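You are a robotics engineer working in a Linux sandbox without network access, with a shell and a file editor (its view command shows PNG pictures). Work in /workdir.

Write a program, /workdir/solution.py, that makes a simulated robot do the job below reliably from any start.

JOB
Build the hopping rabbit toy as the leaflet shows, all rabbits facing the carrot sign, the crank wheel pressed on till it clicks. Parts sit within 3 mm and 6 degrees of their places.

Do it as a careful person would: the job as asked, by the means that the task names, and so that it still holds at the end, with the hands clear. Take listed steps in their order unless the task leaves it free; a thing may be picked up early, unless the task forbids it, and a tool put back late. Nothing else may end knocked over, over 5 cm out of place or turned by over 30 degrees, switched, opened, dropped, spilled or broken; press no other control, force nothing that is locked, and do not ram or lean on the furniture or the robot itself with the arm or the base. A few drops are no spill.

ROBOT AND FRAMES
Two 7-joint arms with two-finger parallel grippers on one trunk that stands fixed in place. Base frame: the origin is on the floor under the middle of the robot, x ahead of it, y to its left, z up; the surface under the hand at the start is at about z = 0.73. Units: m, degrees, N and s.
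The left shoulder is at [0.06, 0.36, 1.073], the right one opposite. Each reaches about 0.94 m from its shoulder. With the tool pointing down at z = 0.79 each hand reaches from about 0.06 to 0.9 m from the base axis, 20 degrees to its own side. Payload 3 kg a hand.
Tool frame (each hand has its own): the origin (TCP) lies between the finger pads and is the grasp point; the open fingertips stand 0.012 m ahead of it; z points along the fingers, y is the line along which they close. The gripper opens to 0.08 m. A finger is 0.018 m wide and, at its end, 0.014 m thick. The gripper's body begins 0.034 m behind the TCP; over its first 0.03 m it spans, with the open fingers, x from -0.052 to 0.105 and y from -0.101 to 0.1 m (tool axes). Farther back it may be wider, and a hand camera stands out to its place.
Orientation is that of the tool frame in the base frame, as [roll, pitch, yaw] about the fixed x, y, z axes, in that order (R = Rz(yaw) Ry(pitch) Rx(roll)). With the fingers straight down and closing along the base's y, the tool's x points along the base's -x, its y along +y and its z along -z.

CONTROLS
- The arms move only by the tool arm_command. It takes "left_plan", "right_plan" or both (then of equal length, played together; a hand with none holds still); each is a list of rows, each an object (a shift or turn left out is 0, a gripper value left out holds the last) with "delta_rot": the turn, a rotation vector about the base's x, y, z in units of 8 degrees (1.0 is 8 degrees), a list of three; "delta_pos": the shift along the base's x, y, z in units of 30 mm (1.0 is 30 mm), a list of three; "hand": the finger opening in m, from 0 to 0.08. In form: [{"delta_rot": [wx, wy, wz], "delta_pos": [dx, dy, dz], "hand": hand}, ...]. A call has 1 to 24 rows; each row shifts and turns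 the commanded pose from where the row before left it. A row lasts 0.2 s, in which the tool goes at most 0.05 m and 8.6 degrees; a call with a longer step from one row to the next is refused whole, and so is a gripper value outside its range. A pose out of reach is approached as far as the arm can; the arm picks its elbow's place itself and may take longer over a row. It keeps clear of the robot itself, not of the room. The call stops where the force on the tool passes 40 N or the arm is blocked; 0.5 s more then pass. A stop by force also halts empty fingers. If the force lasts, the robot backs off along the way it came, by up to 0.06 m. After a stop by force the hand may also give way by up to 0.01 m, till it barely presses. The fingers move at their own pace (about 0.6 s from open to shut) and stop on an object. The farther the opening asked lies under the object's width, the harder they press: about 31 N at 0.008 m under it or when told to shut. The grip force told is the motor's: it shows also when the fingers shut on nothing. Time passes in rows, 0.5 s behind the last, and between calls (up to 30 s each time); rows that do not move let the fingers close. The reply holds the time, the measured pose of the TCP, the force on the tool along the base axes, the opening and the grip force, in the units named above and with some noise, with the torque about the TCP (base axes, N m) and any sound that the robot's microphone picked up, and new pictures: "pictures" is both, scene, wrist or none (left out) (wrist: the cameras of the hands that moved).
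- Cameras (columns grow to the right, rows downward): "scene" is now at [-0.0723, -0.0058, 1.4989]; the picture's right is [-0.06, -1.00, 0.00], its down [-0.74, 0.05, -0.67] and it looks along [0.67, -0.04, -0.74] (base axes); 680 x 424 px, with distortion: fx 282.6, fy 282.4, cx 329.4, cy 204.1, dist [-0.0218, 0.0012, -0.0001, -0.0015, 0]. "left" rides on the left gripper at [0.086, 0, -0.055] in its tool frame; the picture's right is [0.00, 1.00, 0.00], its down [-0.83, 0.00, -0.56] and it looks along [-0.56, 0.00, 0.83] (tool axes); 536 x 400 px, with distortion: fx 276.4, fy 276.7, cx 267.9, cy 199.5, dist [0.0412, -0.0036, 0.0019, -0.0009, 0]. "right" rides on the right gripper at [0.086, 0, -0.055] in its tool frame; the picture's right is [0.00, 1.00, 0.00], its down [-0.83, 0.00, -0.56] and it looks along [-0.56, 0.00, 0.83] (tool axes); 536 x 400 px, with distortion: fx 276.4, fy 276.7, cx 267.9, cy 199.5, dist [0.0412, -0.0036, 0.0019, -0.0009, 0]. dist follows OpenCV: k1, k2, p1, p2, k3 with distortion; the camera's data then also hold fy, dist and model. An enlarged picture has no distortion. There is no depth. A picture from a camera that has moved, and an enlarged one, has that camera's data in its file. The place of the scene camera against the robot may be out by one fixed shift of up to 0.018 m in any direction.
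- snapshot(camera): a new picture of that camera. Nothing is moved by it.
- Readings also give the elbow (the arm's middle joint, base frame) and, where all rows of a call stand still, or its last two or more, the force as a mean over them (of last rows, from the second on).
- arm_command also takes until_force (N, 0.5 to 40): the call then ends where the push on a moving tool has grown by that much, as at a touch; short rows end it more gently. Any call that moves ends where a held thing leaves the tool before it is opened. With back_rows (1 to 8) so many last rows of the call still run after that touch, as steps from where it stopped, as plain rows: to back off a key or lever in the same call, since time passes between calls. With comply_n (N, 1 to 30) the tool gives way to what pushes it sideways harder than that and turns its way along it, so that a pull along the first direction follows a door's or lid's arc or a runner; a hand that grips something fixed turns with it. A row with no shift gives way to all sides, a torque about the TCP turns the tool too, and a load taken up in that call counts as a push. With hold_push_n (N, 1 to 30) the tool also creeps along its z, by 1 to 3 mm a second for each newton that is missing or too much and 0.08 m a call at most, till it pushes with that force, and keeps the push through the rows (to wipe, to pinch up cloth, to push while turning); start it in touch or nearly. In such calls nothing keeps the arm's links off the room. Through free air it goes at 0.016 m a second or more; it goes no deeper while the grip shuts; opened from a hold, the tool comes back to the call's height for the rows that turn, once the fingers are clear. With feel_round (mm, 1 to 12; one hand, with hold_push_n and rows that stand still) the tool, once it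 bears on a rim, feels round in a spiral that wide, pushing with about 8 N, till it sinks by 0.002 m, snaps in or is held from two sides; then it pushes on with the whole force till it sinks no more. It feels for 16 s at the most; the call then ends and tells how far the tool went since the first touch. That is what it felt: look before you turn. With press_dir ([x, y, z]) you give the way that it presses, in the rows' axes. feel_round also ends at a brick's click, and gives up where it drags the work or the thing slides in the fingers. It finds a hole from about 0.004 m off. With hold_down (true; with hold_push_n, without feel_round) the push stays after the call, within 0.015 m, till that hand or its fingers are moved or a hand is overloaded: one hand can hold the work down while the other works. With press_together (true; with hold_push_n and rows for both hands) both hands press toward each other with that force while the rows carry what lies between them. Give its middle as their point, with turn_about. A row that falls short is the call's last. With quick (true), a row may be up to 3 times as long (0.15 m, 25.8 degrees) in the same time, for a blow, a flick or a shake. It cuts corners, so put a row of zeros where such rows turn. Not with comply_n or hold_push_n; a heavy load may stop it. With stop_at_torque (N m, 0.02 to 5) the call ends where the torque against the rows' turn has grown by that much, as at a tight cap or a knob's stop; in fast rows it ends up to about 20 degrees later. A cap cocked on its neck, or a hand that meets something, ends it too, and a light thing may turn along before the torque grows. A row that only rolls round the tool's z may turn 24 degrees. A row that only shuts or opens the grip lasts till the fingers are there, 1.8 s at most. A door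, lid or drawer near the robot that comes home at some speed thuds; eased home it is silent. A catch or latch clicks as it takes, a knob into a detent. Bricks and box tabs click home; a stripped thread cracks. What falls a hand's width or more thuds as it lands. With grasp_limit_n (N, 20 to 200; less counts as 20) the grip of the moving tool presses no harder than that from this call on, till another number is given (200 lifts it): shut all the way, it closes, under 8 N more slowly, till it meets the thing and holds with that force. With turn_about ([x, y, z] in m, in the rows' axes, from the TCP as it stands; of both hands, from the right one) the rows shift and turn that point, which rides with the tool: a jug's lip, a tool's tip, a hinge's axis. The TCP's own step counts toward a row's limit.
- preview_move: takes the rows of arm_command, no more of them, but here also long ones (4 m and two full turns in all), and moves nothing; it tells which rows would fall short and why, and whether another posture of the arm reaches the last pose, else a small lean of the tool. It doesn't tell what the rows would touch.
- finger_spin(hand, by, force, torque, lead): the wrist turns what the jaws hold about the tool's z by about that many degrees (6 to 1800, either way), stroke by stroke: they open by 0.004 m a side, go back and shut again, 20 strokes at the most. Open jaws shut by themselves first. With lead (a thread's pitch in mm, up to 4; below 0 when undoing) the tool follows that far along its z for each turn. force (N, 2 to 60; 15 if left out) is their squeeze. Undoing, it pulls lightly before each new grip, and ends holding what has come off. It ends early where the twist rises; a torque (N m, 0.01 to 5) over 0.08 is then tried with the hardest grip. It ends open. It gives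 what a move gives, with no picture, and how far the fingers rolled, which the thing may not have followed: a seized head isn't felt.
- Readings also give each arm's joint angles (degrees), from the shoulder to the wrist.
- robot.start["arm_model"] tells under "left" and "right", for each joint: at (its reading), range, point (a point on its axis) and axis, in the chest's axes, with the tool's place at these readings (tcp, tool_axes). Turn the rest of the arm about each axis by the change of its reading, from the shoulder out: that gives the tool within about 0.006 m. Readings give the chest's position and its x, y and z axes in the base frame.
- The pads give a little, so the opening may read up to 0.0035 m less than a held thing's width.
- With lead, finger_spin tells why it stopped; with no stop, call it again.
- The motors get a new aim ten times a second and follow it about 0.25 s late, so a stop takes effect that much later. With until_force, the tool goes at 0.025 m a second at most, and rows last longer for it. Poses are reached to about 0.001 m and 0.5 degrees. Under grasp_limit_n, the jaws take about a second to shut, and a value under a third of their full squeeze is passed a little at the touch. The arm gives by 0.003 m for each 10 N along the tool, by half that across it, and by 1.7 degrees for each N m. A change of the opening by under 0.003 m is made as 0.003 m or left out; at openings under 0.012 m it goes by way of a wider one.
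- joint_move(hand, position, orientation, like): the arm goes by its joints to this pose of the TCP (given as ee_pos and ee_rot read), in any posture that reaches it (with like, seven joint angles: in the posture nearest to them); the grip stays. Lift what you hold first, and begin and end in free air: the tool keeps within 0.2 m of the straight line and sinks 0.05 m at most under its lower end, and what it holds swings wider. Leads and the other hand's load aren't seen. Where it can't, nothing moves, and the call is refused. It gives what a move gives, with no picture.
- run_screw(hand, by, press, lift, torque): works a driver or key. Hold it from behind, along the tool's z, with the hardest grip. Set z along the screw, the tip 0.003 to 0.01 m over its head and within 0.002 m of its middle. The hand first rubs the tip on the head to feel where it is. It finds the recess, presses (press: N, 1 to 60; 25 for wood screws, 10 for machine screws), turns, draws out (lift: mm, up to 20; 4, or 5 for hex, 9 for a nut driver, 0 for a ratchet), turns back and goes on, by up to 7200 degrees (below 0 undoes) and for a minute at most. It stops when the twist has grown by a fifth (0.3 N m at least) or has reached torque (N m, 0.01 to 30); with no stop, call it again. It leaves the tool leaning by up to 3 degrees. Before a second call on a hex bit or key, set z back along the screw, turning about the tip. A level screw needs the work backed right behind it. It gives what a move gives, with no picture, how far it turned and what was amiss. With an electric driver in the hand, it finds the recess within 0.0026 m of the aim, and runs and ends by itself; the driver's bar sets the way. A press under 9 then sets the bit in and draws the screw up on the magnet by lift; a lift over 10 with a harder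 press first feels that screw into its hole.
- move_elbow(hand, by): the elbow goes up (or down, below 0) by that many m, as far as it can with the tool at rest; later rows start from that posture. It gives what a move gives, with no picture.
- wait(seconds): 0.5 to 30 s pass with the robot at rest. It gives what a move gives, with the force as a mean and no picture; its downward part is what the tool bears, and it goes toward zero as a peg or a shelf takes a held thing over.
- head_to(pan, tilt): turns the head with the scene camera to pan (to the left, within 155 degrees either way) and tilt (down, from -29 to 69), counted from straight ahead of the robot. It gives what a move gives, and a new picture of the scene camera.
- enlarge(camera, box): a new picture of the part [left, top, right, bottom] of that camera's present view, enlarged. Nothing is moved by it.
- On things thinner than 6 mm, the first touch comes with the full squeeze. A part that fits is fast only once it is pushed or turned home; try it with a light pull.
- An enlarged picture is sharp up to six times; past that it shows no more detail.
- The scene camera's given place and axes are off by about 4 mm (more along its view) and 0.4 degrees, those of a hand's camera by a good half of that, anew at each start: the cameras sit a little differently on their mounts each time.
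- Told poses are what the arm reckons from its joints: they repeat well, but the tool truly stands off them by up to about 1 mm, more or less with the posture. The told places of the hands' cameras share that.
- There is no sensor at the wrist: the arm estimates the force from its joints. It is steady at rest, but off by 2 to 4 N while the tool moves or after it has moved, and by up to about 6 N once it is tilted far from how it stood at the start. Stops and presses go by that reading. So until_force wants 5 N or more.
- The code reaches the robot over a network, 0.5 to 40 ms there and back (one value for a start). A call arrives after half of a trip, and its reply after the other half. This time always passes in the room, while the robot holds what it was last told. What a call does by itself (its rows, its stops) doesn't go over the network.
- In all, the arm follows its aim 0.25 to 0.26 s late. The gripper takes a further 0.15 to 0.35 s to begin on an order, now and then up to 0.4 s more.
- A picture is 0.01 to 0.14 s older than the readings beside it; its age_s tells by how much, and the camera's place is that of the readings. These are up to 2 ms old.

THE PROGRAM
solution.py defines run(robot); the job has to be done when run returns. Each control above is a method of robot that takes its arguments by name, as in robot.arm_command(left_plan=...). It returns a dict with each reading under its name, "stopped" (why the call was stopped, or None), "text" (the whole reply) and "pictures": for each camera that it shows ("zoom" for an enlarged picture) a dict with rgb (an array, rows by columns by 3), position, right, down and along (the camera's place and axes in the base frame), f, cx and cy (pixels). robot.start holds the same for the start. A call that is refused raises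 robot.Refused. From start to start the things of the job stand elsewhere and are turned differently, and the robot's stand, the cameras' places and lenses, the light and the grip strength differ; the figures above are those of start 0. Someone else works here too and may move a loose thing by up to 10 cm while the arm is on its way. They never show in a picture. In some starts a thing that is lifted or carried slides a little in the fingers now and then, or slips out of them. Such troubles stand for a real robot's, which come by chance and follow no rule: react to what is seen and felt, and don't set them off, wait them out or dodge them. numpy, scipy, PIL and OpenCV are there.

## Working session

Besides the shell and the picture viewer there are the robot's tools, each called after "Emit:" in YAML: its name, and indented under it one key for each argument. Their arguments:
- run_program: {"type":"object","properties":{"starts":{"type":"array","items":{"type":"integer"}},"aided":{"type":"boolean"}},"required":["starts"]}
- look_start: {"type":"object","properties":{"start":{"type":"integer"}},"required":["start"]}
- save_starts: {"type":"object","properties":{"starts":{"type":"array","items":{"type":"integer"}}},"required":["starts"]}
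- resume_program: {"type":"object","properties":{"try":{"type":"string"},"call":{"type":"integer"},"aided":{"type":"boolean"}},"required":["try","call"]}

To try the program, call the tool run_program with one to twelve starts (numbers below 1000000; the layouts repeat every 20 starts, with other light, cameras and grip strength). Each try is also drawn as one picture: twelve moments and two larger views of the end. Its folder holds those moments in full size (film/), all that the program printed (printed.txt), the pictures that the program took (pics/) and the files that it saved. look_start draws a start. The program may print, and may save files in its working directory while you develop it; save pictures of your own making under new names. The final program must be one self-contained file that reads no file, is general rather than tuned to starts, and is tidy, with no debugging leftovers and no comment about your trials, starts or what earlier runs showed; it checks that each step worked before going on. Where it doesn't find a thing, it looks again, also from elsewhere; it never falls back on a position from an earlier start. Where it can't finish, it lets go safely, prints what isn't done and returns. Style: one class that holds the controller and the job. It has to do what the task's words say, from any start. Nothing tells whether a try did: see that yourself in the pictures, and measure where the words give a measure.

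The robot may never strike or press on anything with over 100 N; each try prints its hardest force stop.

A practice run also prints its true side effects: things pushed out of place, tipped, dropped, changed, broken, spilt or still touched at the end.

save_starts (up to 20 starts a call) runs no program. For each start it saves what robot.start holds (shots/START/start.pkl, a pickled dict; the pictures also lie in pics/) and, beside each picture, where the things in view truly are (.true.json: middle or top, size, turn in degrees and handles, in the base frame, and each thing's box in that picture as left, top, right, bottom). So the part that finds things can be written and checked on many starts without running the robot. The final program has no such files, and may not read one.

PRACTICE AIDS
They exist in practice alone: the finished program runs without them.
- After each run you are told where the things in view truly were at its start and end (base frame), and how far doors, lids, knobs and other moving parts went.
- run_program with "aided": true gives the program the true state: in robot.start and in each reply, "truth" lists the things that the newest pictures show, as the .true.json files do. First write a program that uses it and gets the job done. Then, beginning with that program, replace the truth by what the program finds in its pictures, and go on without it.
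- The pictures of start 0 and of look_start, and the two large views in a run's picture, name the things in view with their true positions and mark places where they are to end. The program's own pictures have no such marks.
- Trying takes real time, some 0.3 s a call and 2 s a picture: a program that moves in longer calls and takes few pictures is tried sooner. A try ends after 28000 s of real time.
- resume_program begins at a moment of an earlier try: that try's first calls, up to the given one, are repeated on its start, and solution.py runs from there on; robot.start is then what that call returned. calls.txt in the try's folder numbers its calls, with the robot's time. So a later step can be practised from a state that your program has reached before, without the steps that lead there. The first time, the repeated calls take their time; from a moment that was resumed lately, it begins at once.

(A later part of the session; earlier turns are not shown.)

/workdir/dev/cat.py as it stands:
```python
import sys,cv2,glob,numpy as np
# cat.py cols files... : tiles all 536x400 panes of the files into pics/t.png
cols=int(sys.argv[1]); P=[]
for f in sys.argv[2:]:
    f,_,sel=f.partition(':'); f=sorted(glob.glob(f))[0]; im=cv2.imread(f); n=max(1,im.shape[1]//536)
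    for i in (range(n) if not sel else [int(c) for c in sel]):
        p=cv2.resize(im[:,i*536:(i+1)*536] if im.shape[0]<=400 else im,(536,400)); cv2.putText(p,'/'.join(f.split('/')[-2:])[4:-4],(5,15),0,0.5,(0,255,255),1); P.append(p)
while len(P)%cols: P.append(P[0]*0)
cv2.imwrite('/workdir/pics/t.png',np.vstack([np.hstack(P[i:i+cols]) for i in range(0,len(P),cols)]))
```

```bash
cd /workdir; dev/lg 046_start203 260 | sed -n '/RECOVER crank wheel 1 call 170/,/RESULT crank/p' | cut -c1-230 | head -90; dev/lg 046_start203 330 | sed -n '/call 713/,$p' | head -50
```

```text
== RECOVER crank wheel 1 call 170
 move c171 t209 r err [0.7 -0.8 -0.3] F [0.5, -0.3, 0.6] gap 79.6 at [455. -143. 1014.] q [22 -12 6 141 2 51 7]
 v054 c173 resurvey mat +8 moved [0.18 0.4 -0.02 0.04 0.04 0.1] match 0.90 true None
 v054 c173 resurvey plinth +3 moved [-0.04 -0.22 0. 0.07 -0.03 0.23] match 0.86 true [-0.4 0.2 -0.]
 move c174 t212 r err [-0.1 -0.1 -0.] F [1.1, 0.0, 0.3] gap 79.6 at [479. -324. 990.] q [12 -15 -8 148 -3 47 -18]
 v055 c175 set_right mat +12 moved [-0.47 0.36 0.62 0.14 0.02 0.07] match 0.87 true None
 SIGHT v055 crank wheel right 15.5s [87. -148. -0.] [220. -154. -20.] [-201. -55. -20.]
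 move c188 t217 r err [-0.1 -0.6 -0.8] F [-0.3, -0.5, 0.4] gap 79.6 at [591. -358. 989.] q [14 3 -14 128 1 50 -85]
 v062 c189 set_right mat +12 moved [-0.13 -0.34 -0.13 0. -0. 0.02] match 0.88 true None
 CONFIRM v063 crank wheel 17.0s match 0.66 [78.73 -153.88 0.35 -17.22 118.23 -117.58] true [-0.8 0.5 0.7]
 move c192 t228 r err [0.1 0. 0.] F [1.6, -0.8, -0.2] gap 79.6 at [620. -590. 1100.] q [2 10 -26 103 5 69 -26]
 preview every row is in reach
 PLAN crank wheel right w 43 tcp [0. -21.4 2.9] lean/yaw 53 -73 -> 37 45 to mat [-40. 490. 2.] 23.4s
 move c194 t242 r err [0.2 0.1 0.2] F [0.8, -1.2, 0.3] gap 51.6 at [594. -256. 817.] q [12 37 -16 112 61 75 29]
 v064 c196 pick crank wheel +0 moved [-0.31 -0.89 -0.02 0.04 0.01 -0.14] match 0.87 true [-0.5 0.7 1.6]
 move c197 t245 r err [0.1 0.6 1.2] F [2.0, 0.1, 5.3] gap 51.6 at [594. -256. 774.] q [11 42 -15 109 63 72 26]
 v065 c199 pick crank wheel +0 moved [0.1 0.13 -0.08 0.09 -0. -0.08] match 0.71 true [-0.6 0.7 1.5]
 move c200 t246 r err [0.7 -0.4 1.1] F [1.5, 1.4, 8.0] gap 51.6 at [595. -256. 774.] q [11 42 -15 109 63 72 26]
 move c201 t248 r err [0.4 0.1 1.1] F [2.5, 0.8, 7.5] gap 42.6 at [595. -256. 774.] q [11 42 -15 109 63 72 26]
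 move c202 t250 r err [-0.5 -0.4 -1.5] F [2.1, -0.1, 0.1] gap 42.6 seat [17.37 -41.87 -22.38 -17.07 118.4 -117.78] q [11 38 -15 111 62 74 28]
 move c204 t257 r err [1. -0.3 0.5] F [-0.8, 0.2, 0.9] gap 42.6 seat [-99.4 601.9 -16.08 -0.19 0.06 -45.09] q [75 66 -18 72 3 8 25]
 v066 c205 measure_held crank wheel +0 moved [0.1 2.32 -0.21 0.62 0. -0.1] match 0.60 true [6.3 5.6 -0.1]
PRINT the crank wheel is not where it should be; trying again
== RECOVER crank wheel 1 call 205
 move c206 t259 r err [1. 0.4 0.2] F [-0.4, -1.2, 1.1] gap 42.6 seat [-99.4 602.59 -16.42 -0.28 0.1 -45.09] q [75 66 -18 72 3 8 25]
 v067 c207 measure_held crank wheel +0 moved [0.1 2.32 -0.21 0.59 0.01 -0.1] match 0.60 true [6.3 6.3 -0.4]
PRINT the crank wheel is not where it should be; trying again
== RECOVER crank wheel 2 call 207
 move c209 t267 r err [0.1 -0.8 0.2] F [0.6, -0.3, 0.5] gap 42.6 seat [-86.3 -378.05 111.9 -29.66 29.03 -87.14] q [44 2 -72 142 2 38 -30]
 move c210 t271 l err [-0.3 -0.7 0.] F [0.5, 0.3, 1.4] gap 79.8 at [456. -59. 1009.] q [24 9 24 117 -4 54 30]
 v068 c212 resurvey mat +8 moved [-0.32 -0.62 -0.12 -0.03 0. -0.12] match 0.93 true None
 v068 c212 resurvey plinth +3 moved [-0.41 -0.66 0.07 -0.05 -0.03 -0.08] match 0.94 true [-0.8 -0.5 0.]
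 move c213 t275 l err [0.5 0.5 0.] F [0.8, 0.8, 0.0] gap 79.8 at [620. 390. 1100.] q [-2 1 -1 113 0 66 -3]
 move c215 t284 r err [1.4 -0.9 0.3] F [-0.7, -1.2, 0.3] gap 42.6 seat [-98.49 601.17 -16.25 -0.09 -0.01 -45.37] q [75 66 -19 72 3 8 25]
 v069 c216 measure_held crank wheel +0 moved [0.1 2.35 -0.32 0.14 -0. -0.11] match 0.57 true [6.4 6.5 -0.7]
PRINT the crank wheel is not where it should be; trying again
== RECOVER crank wheel 3 call 216
 move c218 t291 r err [-0.2 0.4 0.3] F [1.1, -0.3, 0.1] gap 42.6 seat [-86.89 -376.82 111.65 -29.87 29.42 -86.61] q [46 1 -75 142 1 38 -30]
 move c219 t295 l err [0.5 0.5 0.] F [-0.6, 1.0, 0.4] gap 79.8 at [456. -58. 1009.] q [24 9 24 117 -5 55 30]
 v070 c221 resurvey mat +8 moved [-0.2 0.11 -0.13 -0.03 0.01 -0.02] match 0.92 true None
 v070 c221 resurvey plinth +3 moved [-0.26 0.08 -0.03 -0.05 -0. -0.03] match 0.94 true [-1.1 -0.4 -0.]
 move c222 t299 l err [0.7 0.9 0.6] F [0.9, 0.1, 0.7] gap 79.8 at [621. 391. 1101.] q [-2 1 -1 113 0 66 -3]
 move c224 t307 r err [0.8 -0.8 -0.3] F [-0.1, -1.2, 1.4] gap 42.6 seat [-99.11 601.32 -16.95 -0.55 -0.13 -45.18] q [76 67 -20 72 8 9 22]
 v071 c225 measure_held crank wheel +0 moved [0.1 2.48 -0.22 0.69 0. -0.1] match 0.59 true [5.9 5.8 0.2]
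PRINT the crank wheel is not where it should be; trying again
== RECOVER crank wheel 4 call 225
 move c227 t315 r err [-0.5 0.7 0.4] F [0.6, -2.2, 0.3] gap 42.6 seat [-86.99 -376.43 111.48 -29.79 29.49 -86.44] q [53 2 -82 142 2 38 -31]
 move c228 t319 l err [-0.2 0.1 0.3] F [0.7, -1.0, -0.1] gap 79.8 at [456. -58. 1009.] q [24 9 24 118 -5 54 30]
 v072 c230 resurvey mat +8 moved [0.1 0.6 0.06 0.05 -0.01 0.03] match 0.94 true None
 v072 c230 resurvey plinth +3 moved [0.21 0.49 0.11 0.01 -0.03 0.01] match 0.93 true [-0.9 0.1 0.1]
 move c231 t323 l err [0.9 0.1 -1.] F [1.3, 0.3, 0.6] gap 79.8 at [621. 391. 1099.] q [-2 1 -1 113 0 66 -3]
 move c233 t332 r err [-1. -1.1 -0.7] F [0.2, -0.3, 1.4] gap 42.6 seat [-101.19 601.03 -16.86 -0.25 -0.15 -45.33] q [76 67 -20 72 5 8 24]
 v073 c234 measure_held crank wheel +0 moved [0.1 2.58 -0.21 0.85 0. -0.11] match 0.58 true [6. 6.2 -0.6]
PRINT the crank wheel is not where it should be; trying again
== RECOVER crank wheel 5 call 234
 move c236 t340 r err [-1.1 -0.1 0.9] F [-0.1, -0.4, 0.1] gap 42.3 seat [-87.35 -377.21 111.8 -29.37 29.31 -86.36] q [58 1 -87 142 2 38 -31]
 move c237 t344 l err [0. -0.3 0.1] F [1.6, 1.4, 1.2] gap 79.8 at [456. -58. 1009.] q [24 9 24 117 -5 55 30]
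 v074 c239 resurvey mat +8 moved [0.02 -0.16 -0.15 0.01 0.02 0.05] match 0.92 true None
 v074 c239 resurvey plinth +3 moved [-0.1 -0.05 -0.18 0.01 0.01 0.07] match 0.94 true [-1. 0.1 -0.1]
 move c240 t348 l err [-0.4 0.1 -0.1] F [1.3, 0.5, 1.8] gap 79.8 at [620. 390. 1100.] q [-2 1 -1 113 0 66 -3]
 !! call 242 arm_command stopped in row 12 (right hand): the force on the tool changed by as much as was asked; the commanded pose now lies on the row's line, as far along as the tool got None []
 move c243 t357 r err [0. 0. 0.] F [0.4, -0.7, 1.1] gap 42.3 seat [-87.36 -377.22 -54.24 -29.36 29.31 -86.42] q [15 33 -36 136 52 25 -66]
 move c244 t358 r err [0. 0. 0.1] F [0.3, -0.8, 0.8] gap 52.4 at [474. -589. 764.] q [15 33 -36 136 52 25 -66]
 move c245 t361 r err [-0.1 -0.3 -0.3] F [1.7, -1.5, 0.4] gap 52.4 at [473. -590. 804.] q [20 27 -43 139 44 27 -60]
 move c246 t365 r err [-0.3 -0.2 0.7] F [-0.1, -2.4, 0.1] gap 80.0 at [454. -143. 1016.] q [59 -15 -30 141 -9 52 16]
 v075 c248 resurvey mat +8 moved [0.59 0.33 0.17 0.06 -0.01 0.07] match 0.89 true None
 v075 c248 resurvey plinth +3 moved [0.86 0.43 0.02 0.06 -0.02 0.01] match 0.86 true [-0.1 0.5 -0.1]
 move c249 t369 r err [-0.5 0.3 -0.1] F [1.2, -0.3, 0.3] gap 80.0 at [436. -485. 990.] q [35 -32 -54 151 -32 54 -19]
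 v076 c250 set_right mat +12 moved [-0.55 0.78 0.24 0.01 -0.06 0.06] match 0.88 true None
 SIGHT v076 crank wheel right 9.7s [26. 53. 17.] [-29. -493. -20.] [20. -123. 17.]
 move c263 t373 r err [0.1 -0.1 0.5] F [1.3, -1.5, 0.8] gap 80.0 at [620. -590. 1100.] q [37 20 -67 102 19 71 -35]
 move c264 t375 r err [0. -0.2 0.4] F [1.2, -1.2, 0.6] gap 80.0 at [620. -590. 1100.] q [37 20 -67 102 19 71 -35]
UNWIND right 40 [37. 20. -67. 102. 19. 71. -35.] [-28. 9. 6. 103. -1. 68. -22.]
 move c267 t382 l err [-0.2 -0.2 -0.2] F [1.1, 1.7, 0.8] gap 79.8 at [441. -2. 1001.] q [20 1 23 128 -1 51 19]
 v083 c268 set_right mat +12 moved [-0.46 -0.57 -0.18 -0.16 -0.01 -0.16] match 0.93 true None
 CONFIRM v084 crank wheel 22.1s match 0.12 [-16.32 -55.68 68.7 -81.41 39.74 87.89] true [34.1 437.5 71.1]
 move c271 t392 l err [1. -0.2 0.7] F [0.3, 0.9, 0.8] gap 79.8 at [621. 390. 1101.] q [-2 1 -1 113 0 66 -3]
 move c272 t396 r err [0.1 0.3 -0.2] F [0.6, -1.2, 0.1] gap 80.0 at [476. -702. 968.] q [-40 6 0 128 0 46 -125]
 v085 c273 set_right mat +12 moved [-0.78 0.32 -0.02 -0.03 0.01 0.02] match 0.87 true None
 CONFIRM v086 crank wheel 25.6s match 0.68 [-34.47 -490.18 -19.57 -87.02 -26.95 26.26] true [-0.3 -0.6 -0.]
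 move c276 t407 r err [0.6 0.9 -0.5] F [0.8, -0.6, -0.1] gap 80.0 at [621. -588. 1100.] q [-26 9 4 103 -1 68 -22]
 preview every row is in reach
 PLAN crank wheel right w 43 tcp [0.8 -21.4 2.9] lean/yaw 52 109 -> 40 -5 to mat [-40. 490. 2.] 28.6s
 move c279 t426 r err [0.2 0.5 -0.8] F [0.7, -0.5, 0.1] gap 52.0 at [480. -586. 795.] q [-28 22 8 142 -118 46 -19]
 v087 c281 pick crank wheel +0 moved [0.39 -1.36 0.29 0. 0.01 0.09] match 0.87 true [-0.1 -0.1 1.4]
 move c282 t429 r err [0.2 0.1 -0.6] F [0.1, -1.4, -0.1] gap 52.0 at [480. -586. 752.] q [-27 30 8 139 -121 49 -14]
 v088 c284 pick crank wheel +0 moved [-0.05 0.03 -0.25 -0.02 0.01 0.04] match 0.78 true [-0. -0.4 1.3]
 move c285 t431 r err [0.1 0.1 -0.5] F [-0.3, -1.4, -0.4] gap 42.7 at [480. -586. 752.] q [-27 30 8 139 -121 49 -14]
 move c286 t432 r err [-0.5 0.6 -0.6] F [-0.4, -1.4, 0.6] gap 42.7 seat [-96.51 -376.97 -40.89 -87.05 -26.61 26.38] q [-27 24 7 142 -118 46 -18]
 move c288 t442 r err [0.9 -1. 0.1] F [-1.1, -1.1, 1.5] gap 42.6 seat [-99.94 601.27 -16.09 -0.59 0.34 -89.73] q [57 71 15 55 -67 41 111]
== RECOVER carrot sign 1 call 713
 move c715 t1041 r err [-1.3 0.5 1.4] F [1.0, -3.0, -0.6] gap 30.1 at [619. -589. 1101.] q [-60 11 41 103 -8 69 -17]
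 move c716 t1043 r err [0.3 0.4 0.] F [0.3, -2.2, 0.4] gap 30.1 at [620. -589. 1100.] q [-60 11 40 103 -8 69 -16]
UNWIND right 40 [-60. 11. 41. 103. -8. 69. -17.] [-24. 9. 2. 103. -0. 68. -22.]
 move c719 t1050 l err [-0.4 0.4 -0.4] F [0.5, 0.8, 0.1] gap 80.0 at [456. -57. 1009.] q [52 8 -6 118 1 54 26]
 v214 c721 resurvey mat +1 moved [-0.57 -0.02 -0.02 -0.04 0. -0.11] match 0.94 true None
 v214 c721 resurvey plinth +10 moved [-0.42 -0.3 -0.03 -0.07 -0.01 -0.09] match 0.91 true [-0.8 0.4 -0.]
 move c722 t1054 l err [-0.4 0.4 -0.2] F [-0.2, 0.0, 1.1] gap 80.0 at [430. 282. 984.] q [34 -24 -23 156 -12 47 -4]
 v215 c723 set_right mat +12 moved [0.48 -0.75 -0.63 -0.1 -0.03 -0.03] match 0.87 true None
 SIGHT v215 carrot sign left 7.0s [-69. 463. -15.]* [21. -55. 18.] [-70. 461. -20.] [13. 122. 15.]
 move c732 t1058 l err [-0.2 -0.2 0.1] F [1.5, 0.6, 0.7] gap 80.0 at [435. 471. 970.] q [33 -28 -51 154 -29 49 -80]
 v220 c733 set_right mat +12 moved [0.99 0.39 -0.44 -0.02 -0.02 -0.02] match 0.80 true None
 CONFIRM v221 carrot sign 15.4s match 0.59 [-40.5 487.53 -15.98 31.52 -86.2 33.56] true [-1.8 0.3 2.5]
 move c736 t1068 l err [0.2 -0.2 0.2] F [-0.1, 0.5, 1.1] gap 80.0 at [620. 390. 1100.] q [35 2 -38 113 1 66 -4]
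 preview every row is in reach
 preview every row is in reach
 preview every row is in reach
 preview every row is in reach
 preview every row is in reach
 preview every row is in reach
 PLAN carrot sign left w 21 tcp [-9. -0. 43.] lean/yaw 1 42 -> 0 90 to mat [-40. 490. -18.] 11.9s
 move c743 t1076 l err [-0.1 0.6 -0.2] F [1.1, 1.0, 0.8] gap 29.6 at [440. 361. 788.] q [27 15 -20 157 36 10 15]
 v222 c745 pick carrot sign +0 moved [1.93 2.05 0.55 0.04 0.03 -1.1] match 0.96 true [-0.9 -1.6 0.6]
 move c746 t1079 l err [-0.2 0.1 0.8] F [2.1, 0.3, 1.4] gap 29.6 at [442. 358. 742.] q [18 24 -8 152 45 4 8]
 v223 c748 pick carrot sign +0 moved [0.03 0.04 -0.1 -0.03 -0.07 -0.11] match 0.90 true [-0.8 -1.6 0.6]
 move c749 t1080 l err [-0.2 0.1 0.8] F [1.3, 0.5, 1.6] gap 19.4 at [442. 358. 742.] q [18 24 -8 152 45 4 8]
 move c750 t1082 l err [-0.3 0.1 -0.2] F [2.2, 1.3, -0.5] gap 19.4 seat [-100.89 567.97 -82.55 103.5 38.92 -102.04] q [26 18 -18 155 37 9 15]
 move c751 t1085 l err [0.3 -0.4 0.3] F [0.3, 1.7, 0.1] gap 19.4 seat [-100.47 571.54 -74.62 69.55 69.01 -68.83] q [40 21 -30 149 41 16 62]
 v224 c752 measure_held carrot sign +0 moved [0.74 0.09 -0.18 0.23 -0.61 -0.1] match 0.90 true [0.1 -1.8 -0.1]
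 move c753 t1087 l err [0.2 0.1 -0.] F [0.1, 0.0, 1.2] gap 19.4 seat [-100.17 572. -104.98 69.57 68.87 -68.98] q [34 27 -22 147 48 12 57]
 move c754 t1089 l err [0.5 0.2 1.7] F [0.2, 1.0, 4.0] gap 19.4 seat [-99.78 572.08 -114.85 69.49 68.8 -69.03] q [32 28 -20 146 50 12 55]
 !! call 755 arm_command stopped in row 1 (left hand): the force on the tool passed its limit at 40 N (the readings are from after the stop); the commanded pose is now the measured one None []
 move c756 t1091 l err [0. 0. 0.] F [0.6, 0.6, 0.1] gap 25.4 at [475. 347. 742.] q [32 28 -20 146 50 12 55]
 move c757 t1093 l err [0. 0. 0.] F [0.1, 0.8, 1.1] gap 30.4 at [475. 347. 742.] q [32 28 -20 146 50 12 55]
 move c758 t1095 l err [-0.1 0. -0.3] F [1.0, 0.8, -0.3] gap 30.4 at [474. 347. 782.] q [40 21 -30 149 40 16 63]
 v225 c760 check carrot sign +0 moved [0.38 -0.2 -0.34 0.07 0.2 0.05] match 0.94 true [0.2 -1.1 0.6]
 move c761 t1100 l err [-0.2 0.3 -0.2] F [0.3, 2.1, 1.4] gap 30.4 at [620. 391. 1100.] q [93 -17 -90 113 -18 68 10]
 move c762 t1102 l err [-0.2 0.4 -0.2] F [0.5, 2.1, 1.2] gap 30.4 at [620. 391. 1100.] q [93 -17 -90 113 -18 68 10]
UNWIND left 40 [93. -17. -90. 113. -18. 68. 10.] [17. 1. -20. 113. 0. 65. -3.]
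 preview every row is in reach
 PLAN carrot sign right w 21 tcp [-12.9 0. 45.6] lean/yaw 45 -90 -> 45 -0 to mat [70. -290. 0.] 17.5s
 move c767 t1116 r err [-0.8 -0.8 -0.5] F [0.8, -0.7, 0.7] gap 30.1 at [473. 344. 790.] q [42 65 26 76 42 9 96]
 v226 c769 pick carrot sign +0 moved [-1.08 0.7 -2.04 0.16 -0.02 -0.08] match 0.95 true [0.5 0.5 2.]
 move c770 t1119 r err [-0.7 -0.7 0.] F [0.3, -1.4, 2.0] gap 30.1 at [474. 346. 747.] q [43 72 27 70 42 8 94]
 v227 c772 pick carrot sign +0 moved [0.2 -0.11 0.01 0.04 0.02 -0.12] match 0.96 true [0.3 0.5 1.8]
 move c773 t1120 r err [-0.8 -0.5 -0.9] F [1.0, -2.0, 2.0] gap 19.1 at [474. 346. 746.] q [43 71 26 70 41 9 95]
 move c774 t1122 r err [-0.4 -0.7 -0.5] F [0.1, -1.4, 1.1] gap 19.4 seat [-101.29 572.78 -83.4 69.33 68.79 -68.97] q [43 67 25 74 42 10 97]
 !! call 775 arm_command stopped in row 17 (right hand): the held thing left the tool; the commanded pose is now the measured one thud []
 move c776 t1126 r err [0. 0. 0.] F [0.3, -1.6, 0.0] gap 0.0 at [525. -44. 1018.] q [35 -1 -1 135 4 26 73]
PRINT the carrot sign slipped out of the fingers; trying again
```

```bash
cd /workdir; dev/lg 046_start203 200 | sed -n '/c288 t442/,/RESULT crank/p' | head -70; dev/lg 046_start203 200 | sed -n '/c776 t1126/,$p' | grep -v 'move c' | head -30; python dev/cat.py 3 'runs/046_start203/m066_*' 'runs/046_start203/m089_*' 'runs/046_start203/m090_*' 'runs/046_start203/m065_*'; ls runs/046_start203 | grep '^m' | sed -n '75,135p' | tr '\n' ' '
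```

```text
 move c288 t442 r err [0.9 -1. 0.1] F [-1.1, -1.1, 1.5] gap 42.6 seat [-99.94 601.27 -16.09 -0.59 0.34 -89.73] q [57 71 15 55 -67 41 111]
 v089 c289 measure_held crank wheel +0 moved [-0.19 3.12 -1. -0.21 0.03 -0.04] match 0.66 true [0.2 -0.1 0.]
 move c290 t444 r err [0.6 -0.7 -0.8] F [-1.5, 0.5, 2.0] gap 42.6 seat [-100.25 601.16 -46.9 -0.42 0.06 -90.27] q [59 75 14 51 -67 41 113]
 move c291 t446 r err [0.2 -0.7 0.7] F [1.0, -0.9, 4.1] gap 42.6 seat [-100.66 601.05 -56.86 -0.36 -0.03 -90.37] q [59 77 13 50 -67 41 113]
 move c292 t448 r err [0. -0.7 -0.1] F [-0.2, -0.4, 3.7] gap 52.6 at [449. 389. 755.] q [59 77 13 50 -67 41 113]
 move c293 t450 r err [-0.1 -1.2 -0.9] F [-1.2, -0.7, 1.1] gap 52.6 at [449. 377. 793.] q [58 68 13 60 -68 40 115]
 v090 c295 check crank wheel +0 moved [2.71 -1.33 -0.76 -0.14 45.06 0.48] match 0.81 true [-0.9 0. -0.6]
PRINT the crank wheel does not sit right; trying again
== RECOVER crank wheel 1 call 295
 move c297 t458 r err [1.1 1.3 1.7] F [-0.3, 0.1, 0.3] gap 52.6 at [621. -588. 1102.] q [-11 9 -11 103 2 68 -23]
 move c298 t462 l err [0.5 -0.3 0.7] F [0.3, -1.0, 0.4] gap 79.8 at [457. -58. 1010.] q [23 9 24 117 -4 55 30]
 v091 c300 resurvey mat +8 moved [-0.93 -0.77 -0.03 -0.07 0.02 -0.11] match 0.93 true None
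 v091 c300 resurvey plinth +3 moved [-1.08 -0.84 -0.03 -0.04 0.01 -0.04] match 0.93 true [-1.2 -0.4 -0.1]
 move c301 t466 l err [0.1 0.1 0.4] F [0.0, 0.5, 1.7] gap 79.8 at [429. 282. 985.] q [9 -23 4 156 2 46 -15]
 v092 c302 set_right mat +12 moved [1. -0.43 -0.73 -0.1 -0.11 0.01] match 0.95 true None
 SIGHT v092 crank wheel left 9.5s [-61. 488. 3.]* [21. -58. 17.] [-41. 494. -21.] [14. 124. 15.]
 move c313 t470 l err [0.4 0.3 1.] F [1.0, -0.2, -0.5] gap 79.8 at [442. 496. 989.] q [6 -20 -26 151 -12 47 -96]
 v098 c314 set_right mat +12 moved [0.88 0.57 -0.51 -0.03 -0.02 -0.05] match 0.91 true None
 CONFIRM v099 crank wheel 17.1s match 0.60 [-41.92 487.7 2.79 35.55 35.4 -84.71] true [-1.6 0.6 1.2]
 move c317 t482 l err [0.2 0. -0.5] F [1.0, 0.0, 0.6] gap 79.8 at [620. 390. 1100.] q [7 1 -10 113 0 66 -4]
 preview left hand would fall short: row 5 (row 5: joint 5 at its end (1 is at the shoulder); short by 0.02 m and 0.0 degrees; another posture of the arm reach
 preview left hand would fall short: row 5 (row 5: joint 5 at its end (1 is at the shoulder); short by 0.017 m and 0.0 degrees; another posture of the arm reac
 preview left hand would fall short: row 5 (row 5: joint 5 at its end (1 is at the shoulder); short by 0.015 m and 0.0 degrees; another posture of the arm reac
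 preview every row is in reach
 PLAN crank wheel left w 43 tcp [-6.3 -16.6 10.8] lean/yaw 47 -6 -> 45 120 to mat [-40. 490. -20.] 20.5s
 move c322 t493 l err [-0.4 1. -0.8] F [0.5, -2.4, 3.0] gap 51.7 at [455. 373. 808.] q [105 73 -62 156 161 34 -95]
 v100 c324 pick crank wheel +0 moved [2.05 0.73 -0.96 -0.09 -0.16 -0.05] match 0.83 true [-0.9 -0.2 -0.9]
 move c325 t496 l err [0.6 -0.5 0.9] F [1.5, -3.2, 3.3] gap 51.7 at [457. 383. 764.] q [116 96 -49 154 163 42 -69]
 v101 c327 pick crank wheel +0 moved [-0.03 0.12 -0.14 -0.05 -0.05 0.45] match 0.85 true [-0.7 -0.1 -1.]
 move c328 t498 l err [-0.6 0.5 1.1] F [3.2, -3.5, 5.0] gap 51.7 at [456. 384. 764.] q [117 98 -48 154 162 42 -65]
 move c329 t499 l err [-0.7 0.3 1.] F [1.9, -1.8, 4.7] gap 42.6 at [455. 384. 764.] q [117 98 -48 155 162 42 -65]
 move c330 t501 l err [0.2 -0.4 -1.5] F [-0.3, -3.5, 1.2] gap 42.6 seat [-101.59 599.14 -26.16 35.14 35.27 -84.34] q [113 90 -55 157 160 41 -74]
 move c332 t507 l err [-0.4 0.1 -0.] F [-0.4, 2.5, 0.1] gap 42.6 seat [-100.53 602.2 -38.37 -90.03 0.33 -0.05] q [48 40 -62 148 104 75 23]
 v102 c333 measure_held crank wheel +0 moved [0.32 0.63 -0.76 0.1 0.2 -0.02] match 0.83 true [0.6 -0.8 0.1]
 move c334 t510 l err [0. -0.8 0.3] F [0.4, 2.1, 1.2] gap 42.6 seat [-100.09 601.21 -68. -89.97 0.18 0.17] q [44 44 -56 146 108 76 21]
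 move c335 t512 l err [0.1 0.2 2.] F [-0.9, 2.7, 4.9] gap 42.6 seat [-100.02 602.07 -77.76 -90.22 0.23 0.16] q [42 46 -55 145 109 77 20]
 move c336 t514 l err [0. 0.3 2.1] F [-0.8, 2.6, 0.3] gap 52.6 at [467. 402. 748.] q [42 46 -55 145 109 77 20]
 move c337 t516 l err [0.3 -0.3 -1.2] F [0.2, 2.8, -1.0] gap 52.6 at [468. 402. 787.] q [48 40 -62 148 104 75 23]
 v103 c339 check crank wheel +0 moved [0.21 0.28 0.14 -0.34 0.04 0.11] match 0.95 true [0.1 -0.7 1.1]
 move c340 t522 l err [-1.1 0.1 -0.2] F [1.2, 2.2, 0.4] gap 52.6 at [619. 390. 1100.] q [80 26 -93 112 28 71 -23]
 move c341 t523 l err [-0.1 -0.3 -0.1] F [1.0, 1.3, -0.1] gap 52.6 at [620. 390. 1100.] q [80 26 -93 112 28 71 -23]
UNWIND left 40 [80. 26. -93. 112. 28. 71. -23.] [9. 1. -12. 113. 1. 66. -4.]
 preview every row is in reach
 PLAN crank wheel left w 43 tcp [0. -21.6 2.2] lean/yaw 38 -90 -> 53 -45 to mat [-40. 490. 2.] 41.6s
 move c345 t549 l err [-1. 0.2 -0.6] F [-0.5, 2.9, 0.9] gap 52.6 at [473. 393. 797.] q [11 22 -26 140 64 53 -158]
 v104 c347 pick crank wheel +0 moved [-0.39 1. 0.72 0.08 0.01 -0.25] match 0.96 true [-0.3 0. 0.1]
 move c348 t552 l err [0.1 0.3 0.1] F [0.8, 3.1, -0.3] gap 52.6 at [474. 394. 751.] q [11 30 -24 137 70 53 -164]
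 v105 c350 pick crank wheel +0 moved [0.2 0.03 0.18 0.2 -0.08 -0.03] match 0.91 true [-0.1 0.2 0.1]
 move c351 t554 l err [0.1 0.2 0.2] F [0.6, 3.2, -0.3] gap 42.6 at [474. 394. 751.] q [11 30 -24 137 70 53 -164]
 move c352 t555 l err [-0.6 0. -0.8] F [0.8, 4.7, -0.6] gap 42.6 seat [-100.68 603.37 -47.69 -90.33 0.42 -0.16] q [12 24 -26 140 66 53 -160]
 move c353 t560 l err [-0.7 -0.6 -0.1] F [-0.7, -0.2, 1.3] gap 42.6 seat [-100.67 601.56 -16.34 -0.09 0.29 44.89] q [53 46 -44 120 0 70 -38]
 v106 c354 measure_held crank wheel +0 moved [0.07 0.2 -0.09 0.19 -0.09 0.08] match 0.75 true [-5.9 5.5 0.2]
 move c355 t563 l err [-0.6 -1.1 -0.1] F [-0.8, 0.5, 1.3] gap 42.6 seat [-100.68 600.87 -46.46 -0.51 0.22 44.91] q [52 50 -42 118 3 67 -39]
 move c356 t564 l err [-0.4 -1.2 0.9] F [-1.5, -0.7, 5.3] gap 42.6 seat [-100.5 600.71 -56.92 -0.42 0.26 44.91] q [51 51 -41 117 3 67 -38]
 move c357 t566 l err [-0.3 -1.2 1.] F [-1.3, -0.2, 1.4] gap 52.6 at [489. 373. 754.] q [51 51 -41 118 3 66 -38]
 move c358 t568 l err [-0.4 0.1 -1.1] F [0.2, 0.0, 0.6] gap 52.6 at [488. 373. 793.] q [53 46 -44 120 0 69 -38]
 v107 c360 check crank wheel +0 moved [0.35 -0.55 0.27 0.23 -0.05 -0.13] match 0.87 true [-6. 5.4 0.]
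RESULT crank wheel LOST 388s
PRINT the carrot sign slipped out of the fingers; trying again
== RECOVER carrot sign 1 call 776
 v228 c780 resurvey mat +1 moved [-0.11 -0.16 -0.08 -0.01 0.01 -0.09] match 0.94 true None
 v228 c780 resurvey plinth +10 moved [-0.08 -0.41 -0.1 -0.04 -0.01 -0.11] match 0.91 true [-0.9 -0. -0.1]
 v229 c783 set_right mat +12 moved [0.16 0.35 0.21 0.08 -0.03 0.2] match 0.84 true None
 SIGHT v229 carrot sign right 9.9s [59. 20. 17.] [222. -161. -20.] [259. 13. -20.]
 v235 c796 set_right mat +12 moved [-0.11 0.16 0.09 -0. 0.01 0.01] match 0.89 true None
 CONFIRM v236 carrot sign 19.0s match 0.16 [33.87 49.64 38.58 61.88 -86.57 89.46] true [-76.5 -169.9 26.7]
 v237 c801 set_right mat +12 moved [0.49 0.31 0.14 0.05 -0. 0.21] match 0.95 true None
 CONFIRM v238 carrot sign 20.0s match 0.33 [191.76 -182.79 0.76 -37.97 99.71 92.87] true [82.4 -329.2 -10.7]
 v239 c806 set_right mat +12 moved [-0.06 0.18 0.3 -0.11 0.01 -0.03] match 0.81 true None
 CONFIRM v240 carrot sign 18.9s match 0.08 [244.41 -7.44 -6.89 -20.98 -54.1 4.2] true [98.9 -177.7 2.2]
 v241 c810 set_right mat +12 moved [0.45 -0.7 -0.04 -0.09 -0.01 -0.02] match 0.77 true None
 SIGHT v241 carrot sign left 3.9s [17. 493. -20.] [13. -16. 18.]
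 v244 c816 set_right mat +12 moved [-0.22 -1.15 -0.41 -0.1 -0.03 -0.02] match 0.80 true None
 CONFIRM v245 carrot sign 13.3s match 0.19 [-18.37 496.78 39.12 91.34 131.14 27.39] true [-115.6 318.4 -3.2]
 v246 c821 set_right mat +12 moved [0.56 0.58 0.29 0.1 -0.05 0.13] match 0.87 true None
 CONFIRM v247 carrot sign 19.9s match 0.20 [-60.14 256.14 116.97 62.38 -11.42 -77.8] true [-201.6 54.9 128.1]
 v248 c825 set_right mat +12 moved [0.33 1.5 0.49 0.05 -0.05 0.14] match 0.82 true None
 SIGHT v248 carrot sign right 5.0s [15. 14. 18.]
UNWIND right 40 [20. 12. -45. 103. 9. 69. -29.] [-27. 9. 5. 103. -1. 68. -22.]
 v251 c835 set_right mat +12 moved [0.03 0.15 -0.17 -0.04 -0.01 -0.01] match 0.92 true None
 CONFIRM v252 carrot sign 23.8s match 0.00 [-73.04 -259.32 116.86 -55.6 51.27 102.55] true [-200.7 -410.6 122.5]
 v253 c840 set_right mat +12 moved [1.08 0.82 0.33 0.08 -0.06 0.22] match 0.87 true None
 SIGHT v253 carrot sign right 9.5s [126. 188. -0.] [58. 24. 17.] [246. 26. -20.]
 v259 c853 set_right mat +12 moved [-0.01 -0.3 -0.12 -0.06 -0.03 0.04] match 0.87 true None
 CONFIRM v260 carrot sign 19.5s match 0.70 [150.19 192.97 5.61 70.26 -52.22 -59.79] true [-0.5 -0.3 3.]
 preview every row is in reach
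 PLAN carrot sign left w 5 tcp [0. 3.7 44.5] lean/yaw 0 16 -> 0 16 to mat [-40. 490. -15.] 12.1s
 v261 c860 pick carrot sign +0 moved [0.56 -0.75 0.13 -0.04 -0.06 0.14] match 0.94 true [-0.5 -0.9 2.3]
m076_odd_crank_wheel.jpg m076_right_mat.jpg m083_right_mat.jpg m084_confi_crank_wheel.jpg m085_right_mat.jpg m086_confi_crank_wheel.jpg m087_pick_crank_wheel.jpg m088_pick_crank_wheel.jpg m089__held_crank_wheel.jpg m090_check_crank_wheel.jpg m091_urvey_mat.jpg m091_urvey_plinth.jpg m092_odd_crank_wheel.jpg m092_right_mat.jpg m098_right_mat.jpg m099_confi_crank_wheel.jpg m100_pick_crank_wheel.jpg m101_pick_crank_wheel.jpg m102__held_crank_wheel.jpg m103_check_crank_wheel.jpg m104_pick_crank_wheel.jpg m105_pick_crank_wheel.jpg m106__held_crank_wheel.jpg m107_check_crank_wheel.jpg m108_pick_deck.jpg m109_pick_deck.jpg m110__held_deck.jpg m111__held_deck.jpg m112_laces_left_wall.jpg m112_laces_plinth.jpg m112_laces_right_wall.jpg m112_right_deck.jpg m113__held_deck.jpg m114__held_deck.jpg m115_laces_left_wall.jpg m115_laces_plinth.jpg m115_laces_right_wall.jpg m115_right_deck.jpg m116__held_deck.jpg m117__held_deck.jpg m118_laces_left_wall.jpg m118_laces_plinth.jpg m118_laces_right_wall.jpg m118_right_deck.jpg m119__held_deck.jpg m120_check_deck.jpg m121_pick_left_guide.jpg m122_pick_left_guide.jpg m123__held_left_guide.jpg m123_place_deck.jpg m124__held_left_guide.jpg m124_place_deck.jpg m125__held_left_guide.jpg m126_check_left_guide.jpg m127_pick_middle_guide.jpg m128_pick_middle_guide.jpg m129__held_middle_guide.jpg m129_place_deck.jpg m130__held_middle_guide.jpg m130_place_deck.jpg m131__held_middle_guide.jpg 
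```

View /workdir/pics/t.png

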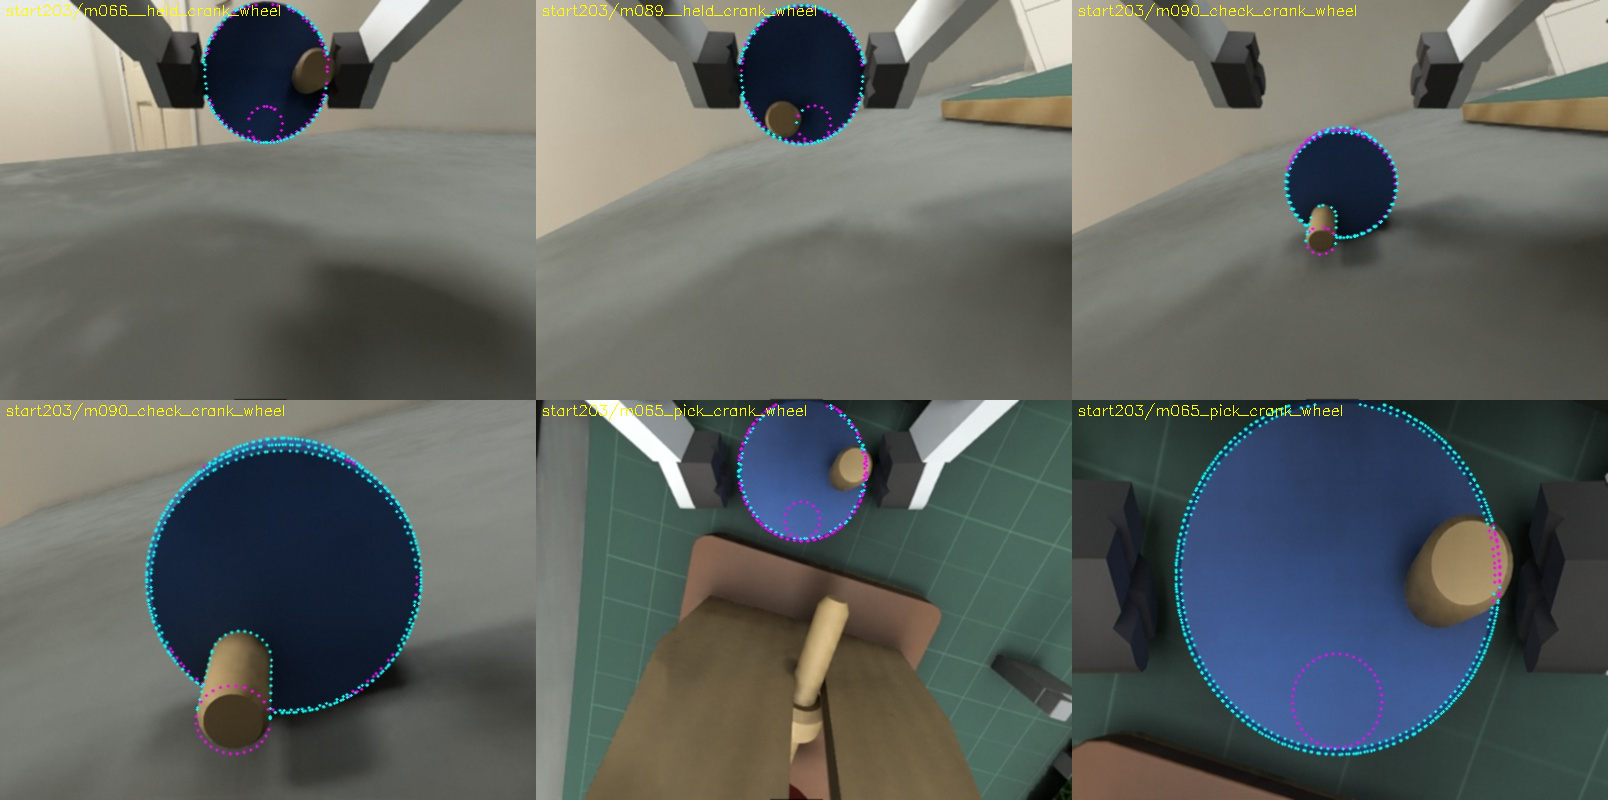

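```bash
cd /workdir; ls runs/046_start211 | tr '\n' ' '; python dev/cat.py 3 'runs/046_start211/m009_right*' 'runs/046_start211/m009_odd*' 'runs/046_start211/m015_confi*' 'runs/046_start211/m018_odd*' 'runs/046_start211/m024_odd*' 'runs/046_start211/m024_right*'  'runs/046_start211/m032_confi*'; cat dev/s2.py
```

```text
calls.txt film film.png log.txt m004_right_mat.jpg m006_pick_right_wall.jpg m007_pick_right_wall.jpg m008_urvey_mat.jpg m008_urvey_plinth.jpg m009_odd_right_wall.jpg m009_right_mat.jpg m014_right_mat.jpg m015_confi_right_wall.jpg m016_right_mat.jpg m018_odd_right_wall.jpg m018_right_mat.jpg m022_right_mat.jpg m023_confi_right_wall.jpg m024_odd_right_wall.jpg m024_right_mat.jpg m031_right_mat.jpg m032_confi_right_wall.jpg m033_right_mat.jpg m034_confi_right_wall.jpg m035_right_mat.jpg m036_confi_right_wall.jpg pics printed.txt solution.py state_11.pkl state_21.pkl v001.pkl v002.pkl v003.pkl v004.pkl v005.pkl v006.pkl v007.pkl v008.pkl v009.pkl v010.pkl v011.pkl v012.pkl v013.pkl v014.pkl v015.pkl v016.pkl v017.pkl v018.pkl v019.pkl v020.pkl v021.pkl v022.pkl v023.pkl v024.pkl v025.pkl v026.pkl v027.pkl v028.pkl v029.pkl v030.pkl v031.pkl v032.pkl v033.pkl v034.pkl v035.pkl v036.pkl exec(open('/workdir/dev/s1.py').read().split("if __name__")[0])
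def mid(thing,p):
    return carry(p,bounding_ball(thing)[0])
def dr(d,name,v,p):
    im=np.clip(v.image[...,::-1],0,255).astype('u1').copy()
    for q in project(v,carry(p,edge_points(d.shapes[name],p,v,d.around(name),5)[0]))[0]: cv2.circle(im,q.round().astype(int),2,(255,0,255),-1)
    return cv2.resize(im[::-1,::-1],(240,180),interpolation=cv2.INTER_AREA)
def solve(f,pair=(0,1)):
    d,name,V,D=case(f); thing=d.shapes[name]; true=np.array(D['shots'][-1]['truth']['centre'])*1000; t=time.time()
    V=[V[min(i,len(V)-1)] for i in pair]; odds=[odd_of(d,name,v[0]) for v in V]; r=bounding_ball(thing)[1]
    others=d.obstacles(name); spots=list(odd_spots(odds[0],others,r,6)); eye=odds[0].camera[:3,3]
    off=[np.linalg.norm(np.cross(true-eye,unit(s-eye))) for s in spots]; k=int(np.argmin(off)) if off else None
    if k is None: print(f[-22:],name,'no spot'); return d,name,V,None
    poses=by_silhouettes(thing,PARTS[name].kind.twins,spots[k],odds,d.random); t1=time.time()-t
    p,ev=likeliest(thing,poses,[v[-1] for v in V],others)
    print(f[-13:-11]+':'+f[-5],name.split()[-1],'spot %d/%d'%(k,len(spots)),'ev %.2f'%ev,'miss %.0f'%np.abs(mid(thing,p)-true).max(),'%.0f+%.0fs'%(t1,time.time()-t-t1),end=' | ',flush=True)
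    return d,name,V,p
if __name__=='__main__':
    P=[]; files=[f for a in sys.argv[1:] for f in sorted(glob.glob('/workdir/runs/04[4-9]_start%s/drop_%s.pkl'%tuple(a.split(':'))))]
    for f in files:
        d,name,V,p=solve(f); ok=p is not None and np.abs(mid(d.shapes[name],p)-np.array(pickle.load(open(f,'rb'))['shots'][-1]['truth']['centre'])*1000).max()<5
        FOUNDS.setdefault(f.split('/')[-2],{})[name]=(int(f[-5]),p if ok else None)
        im=dr(d,name,V[0][-1],p if p is not None else shift(0,0,-99)); cv2.putText(im,f[-13:-11]+':'+f[-5],(3,14),0,0.5,(0,255,255) if ok else (0,0,255),2); P.append(im)
    pickle.dump({**pickle.load(open('/workdir/dev/founds.pkl','rb')),**FOUNDS},open('/workdir/dev/founds.pkl','wb'))
    while len(P)%7: P.append(P[0]*0)
    cv2.imwrite('/workdir/pics/t.png',np.vstack([np.hstack(P[i:i+7]) for i in range(0,len(P),7)]))
```

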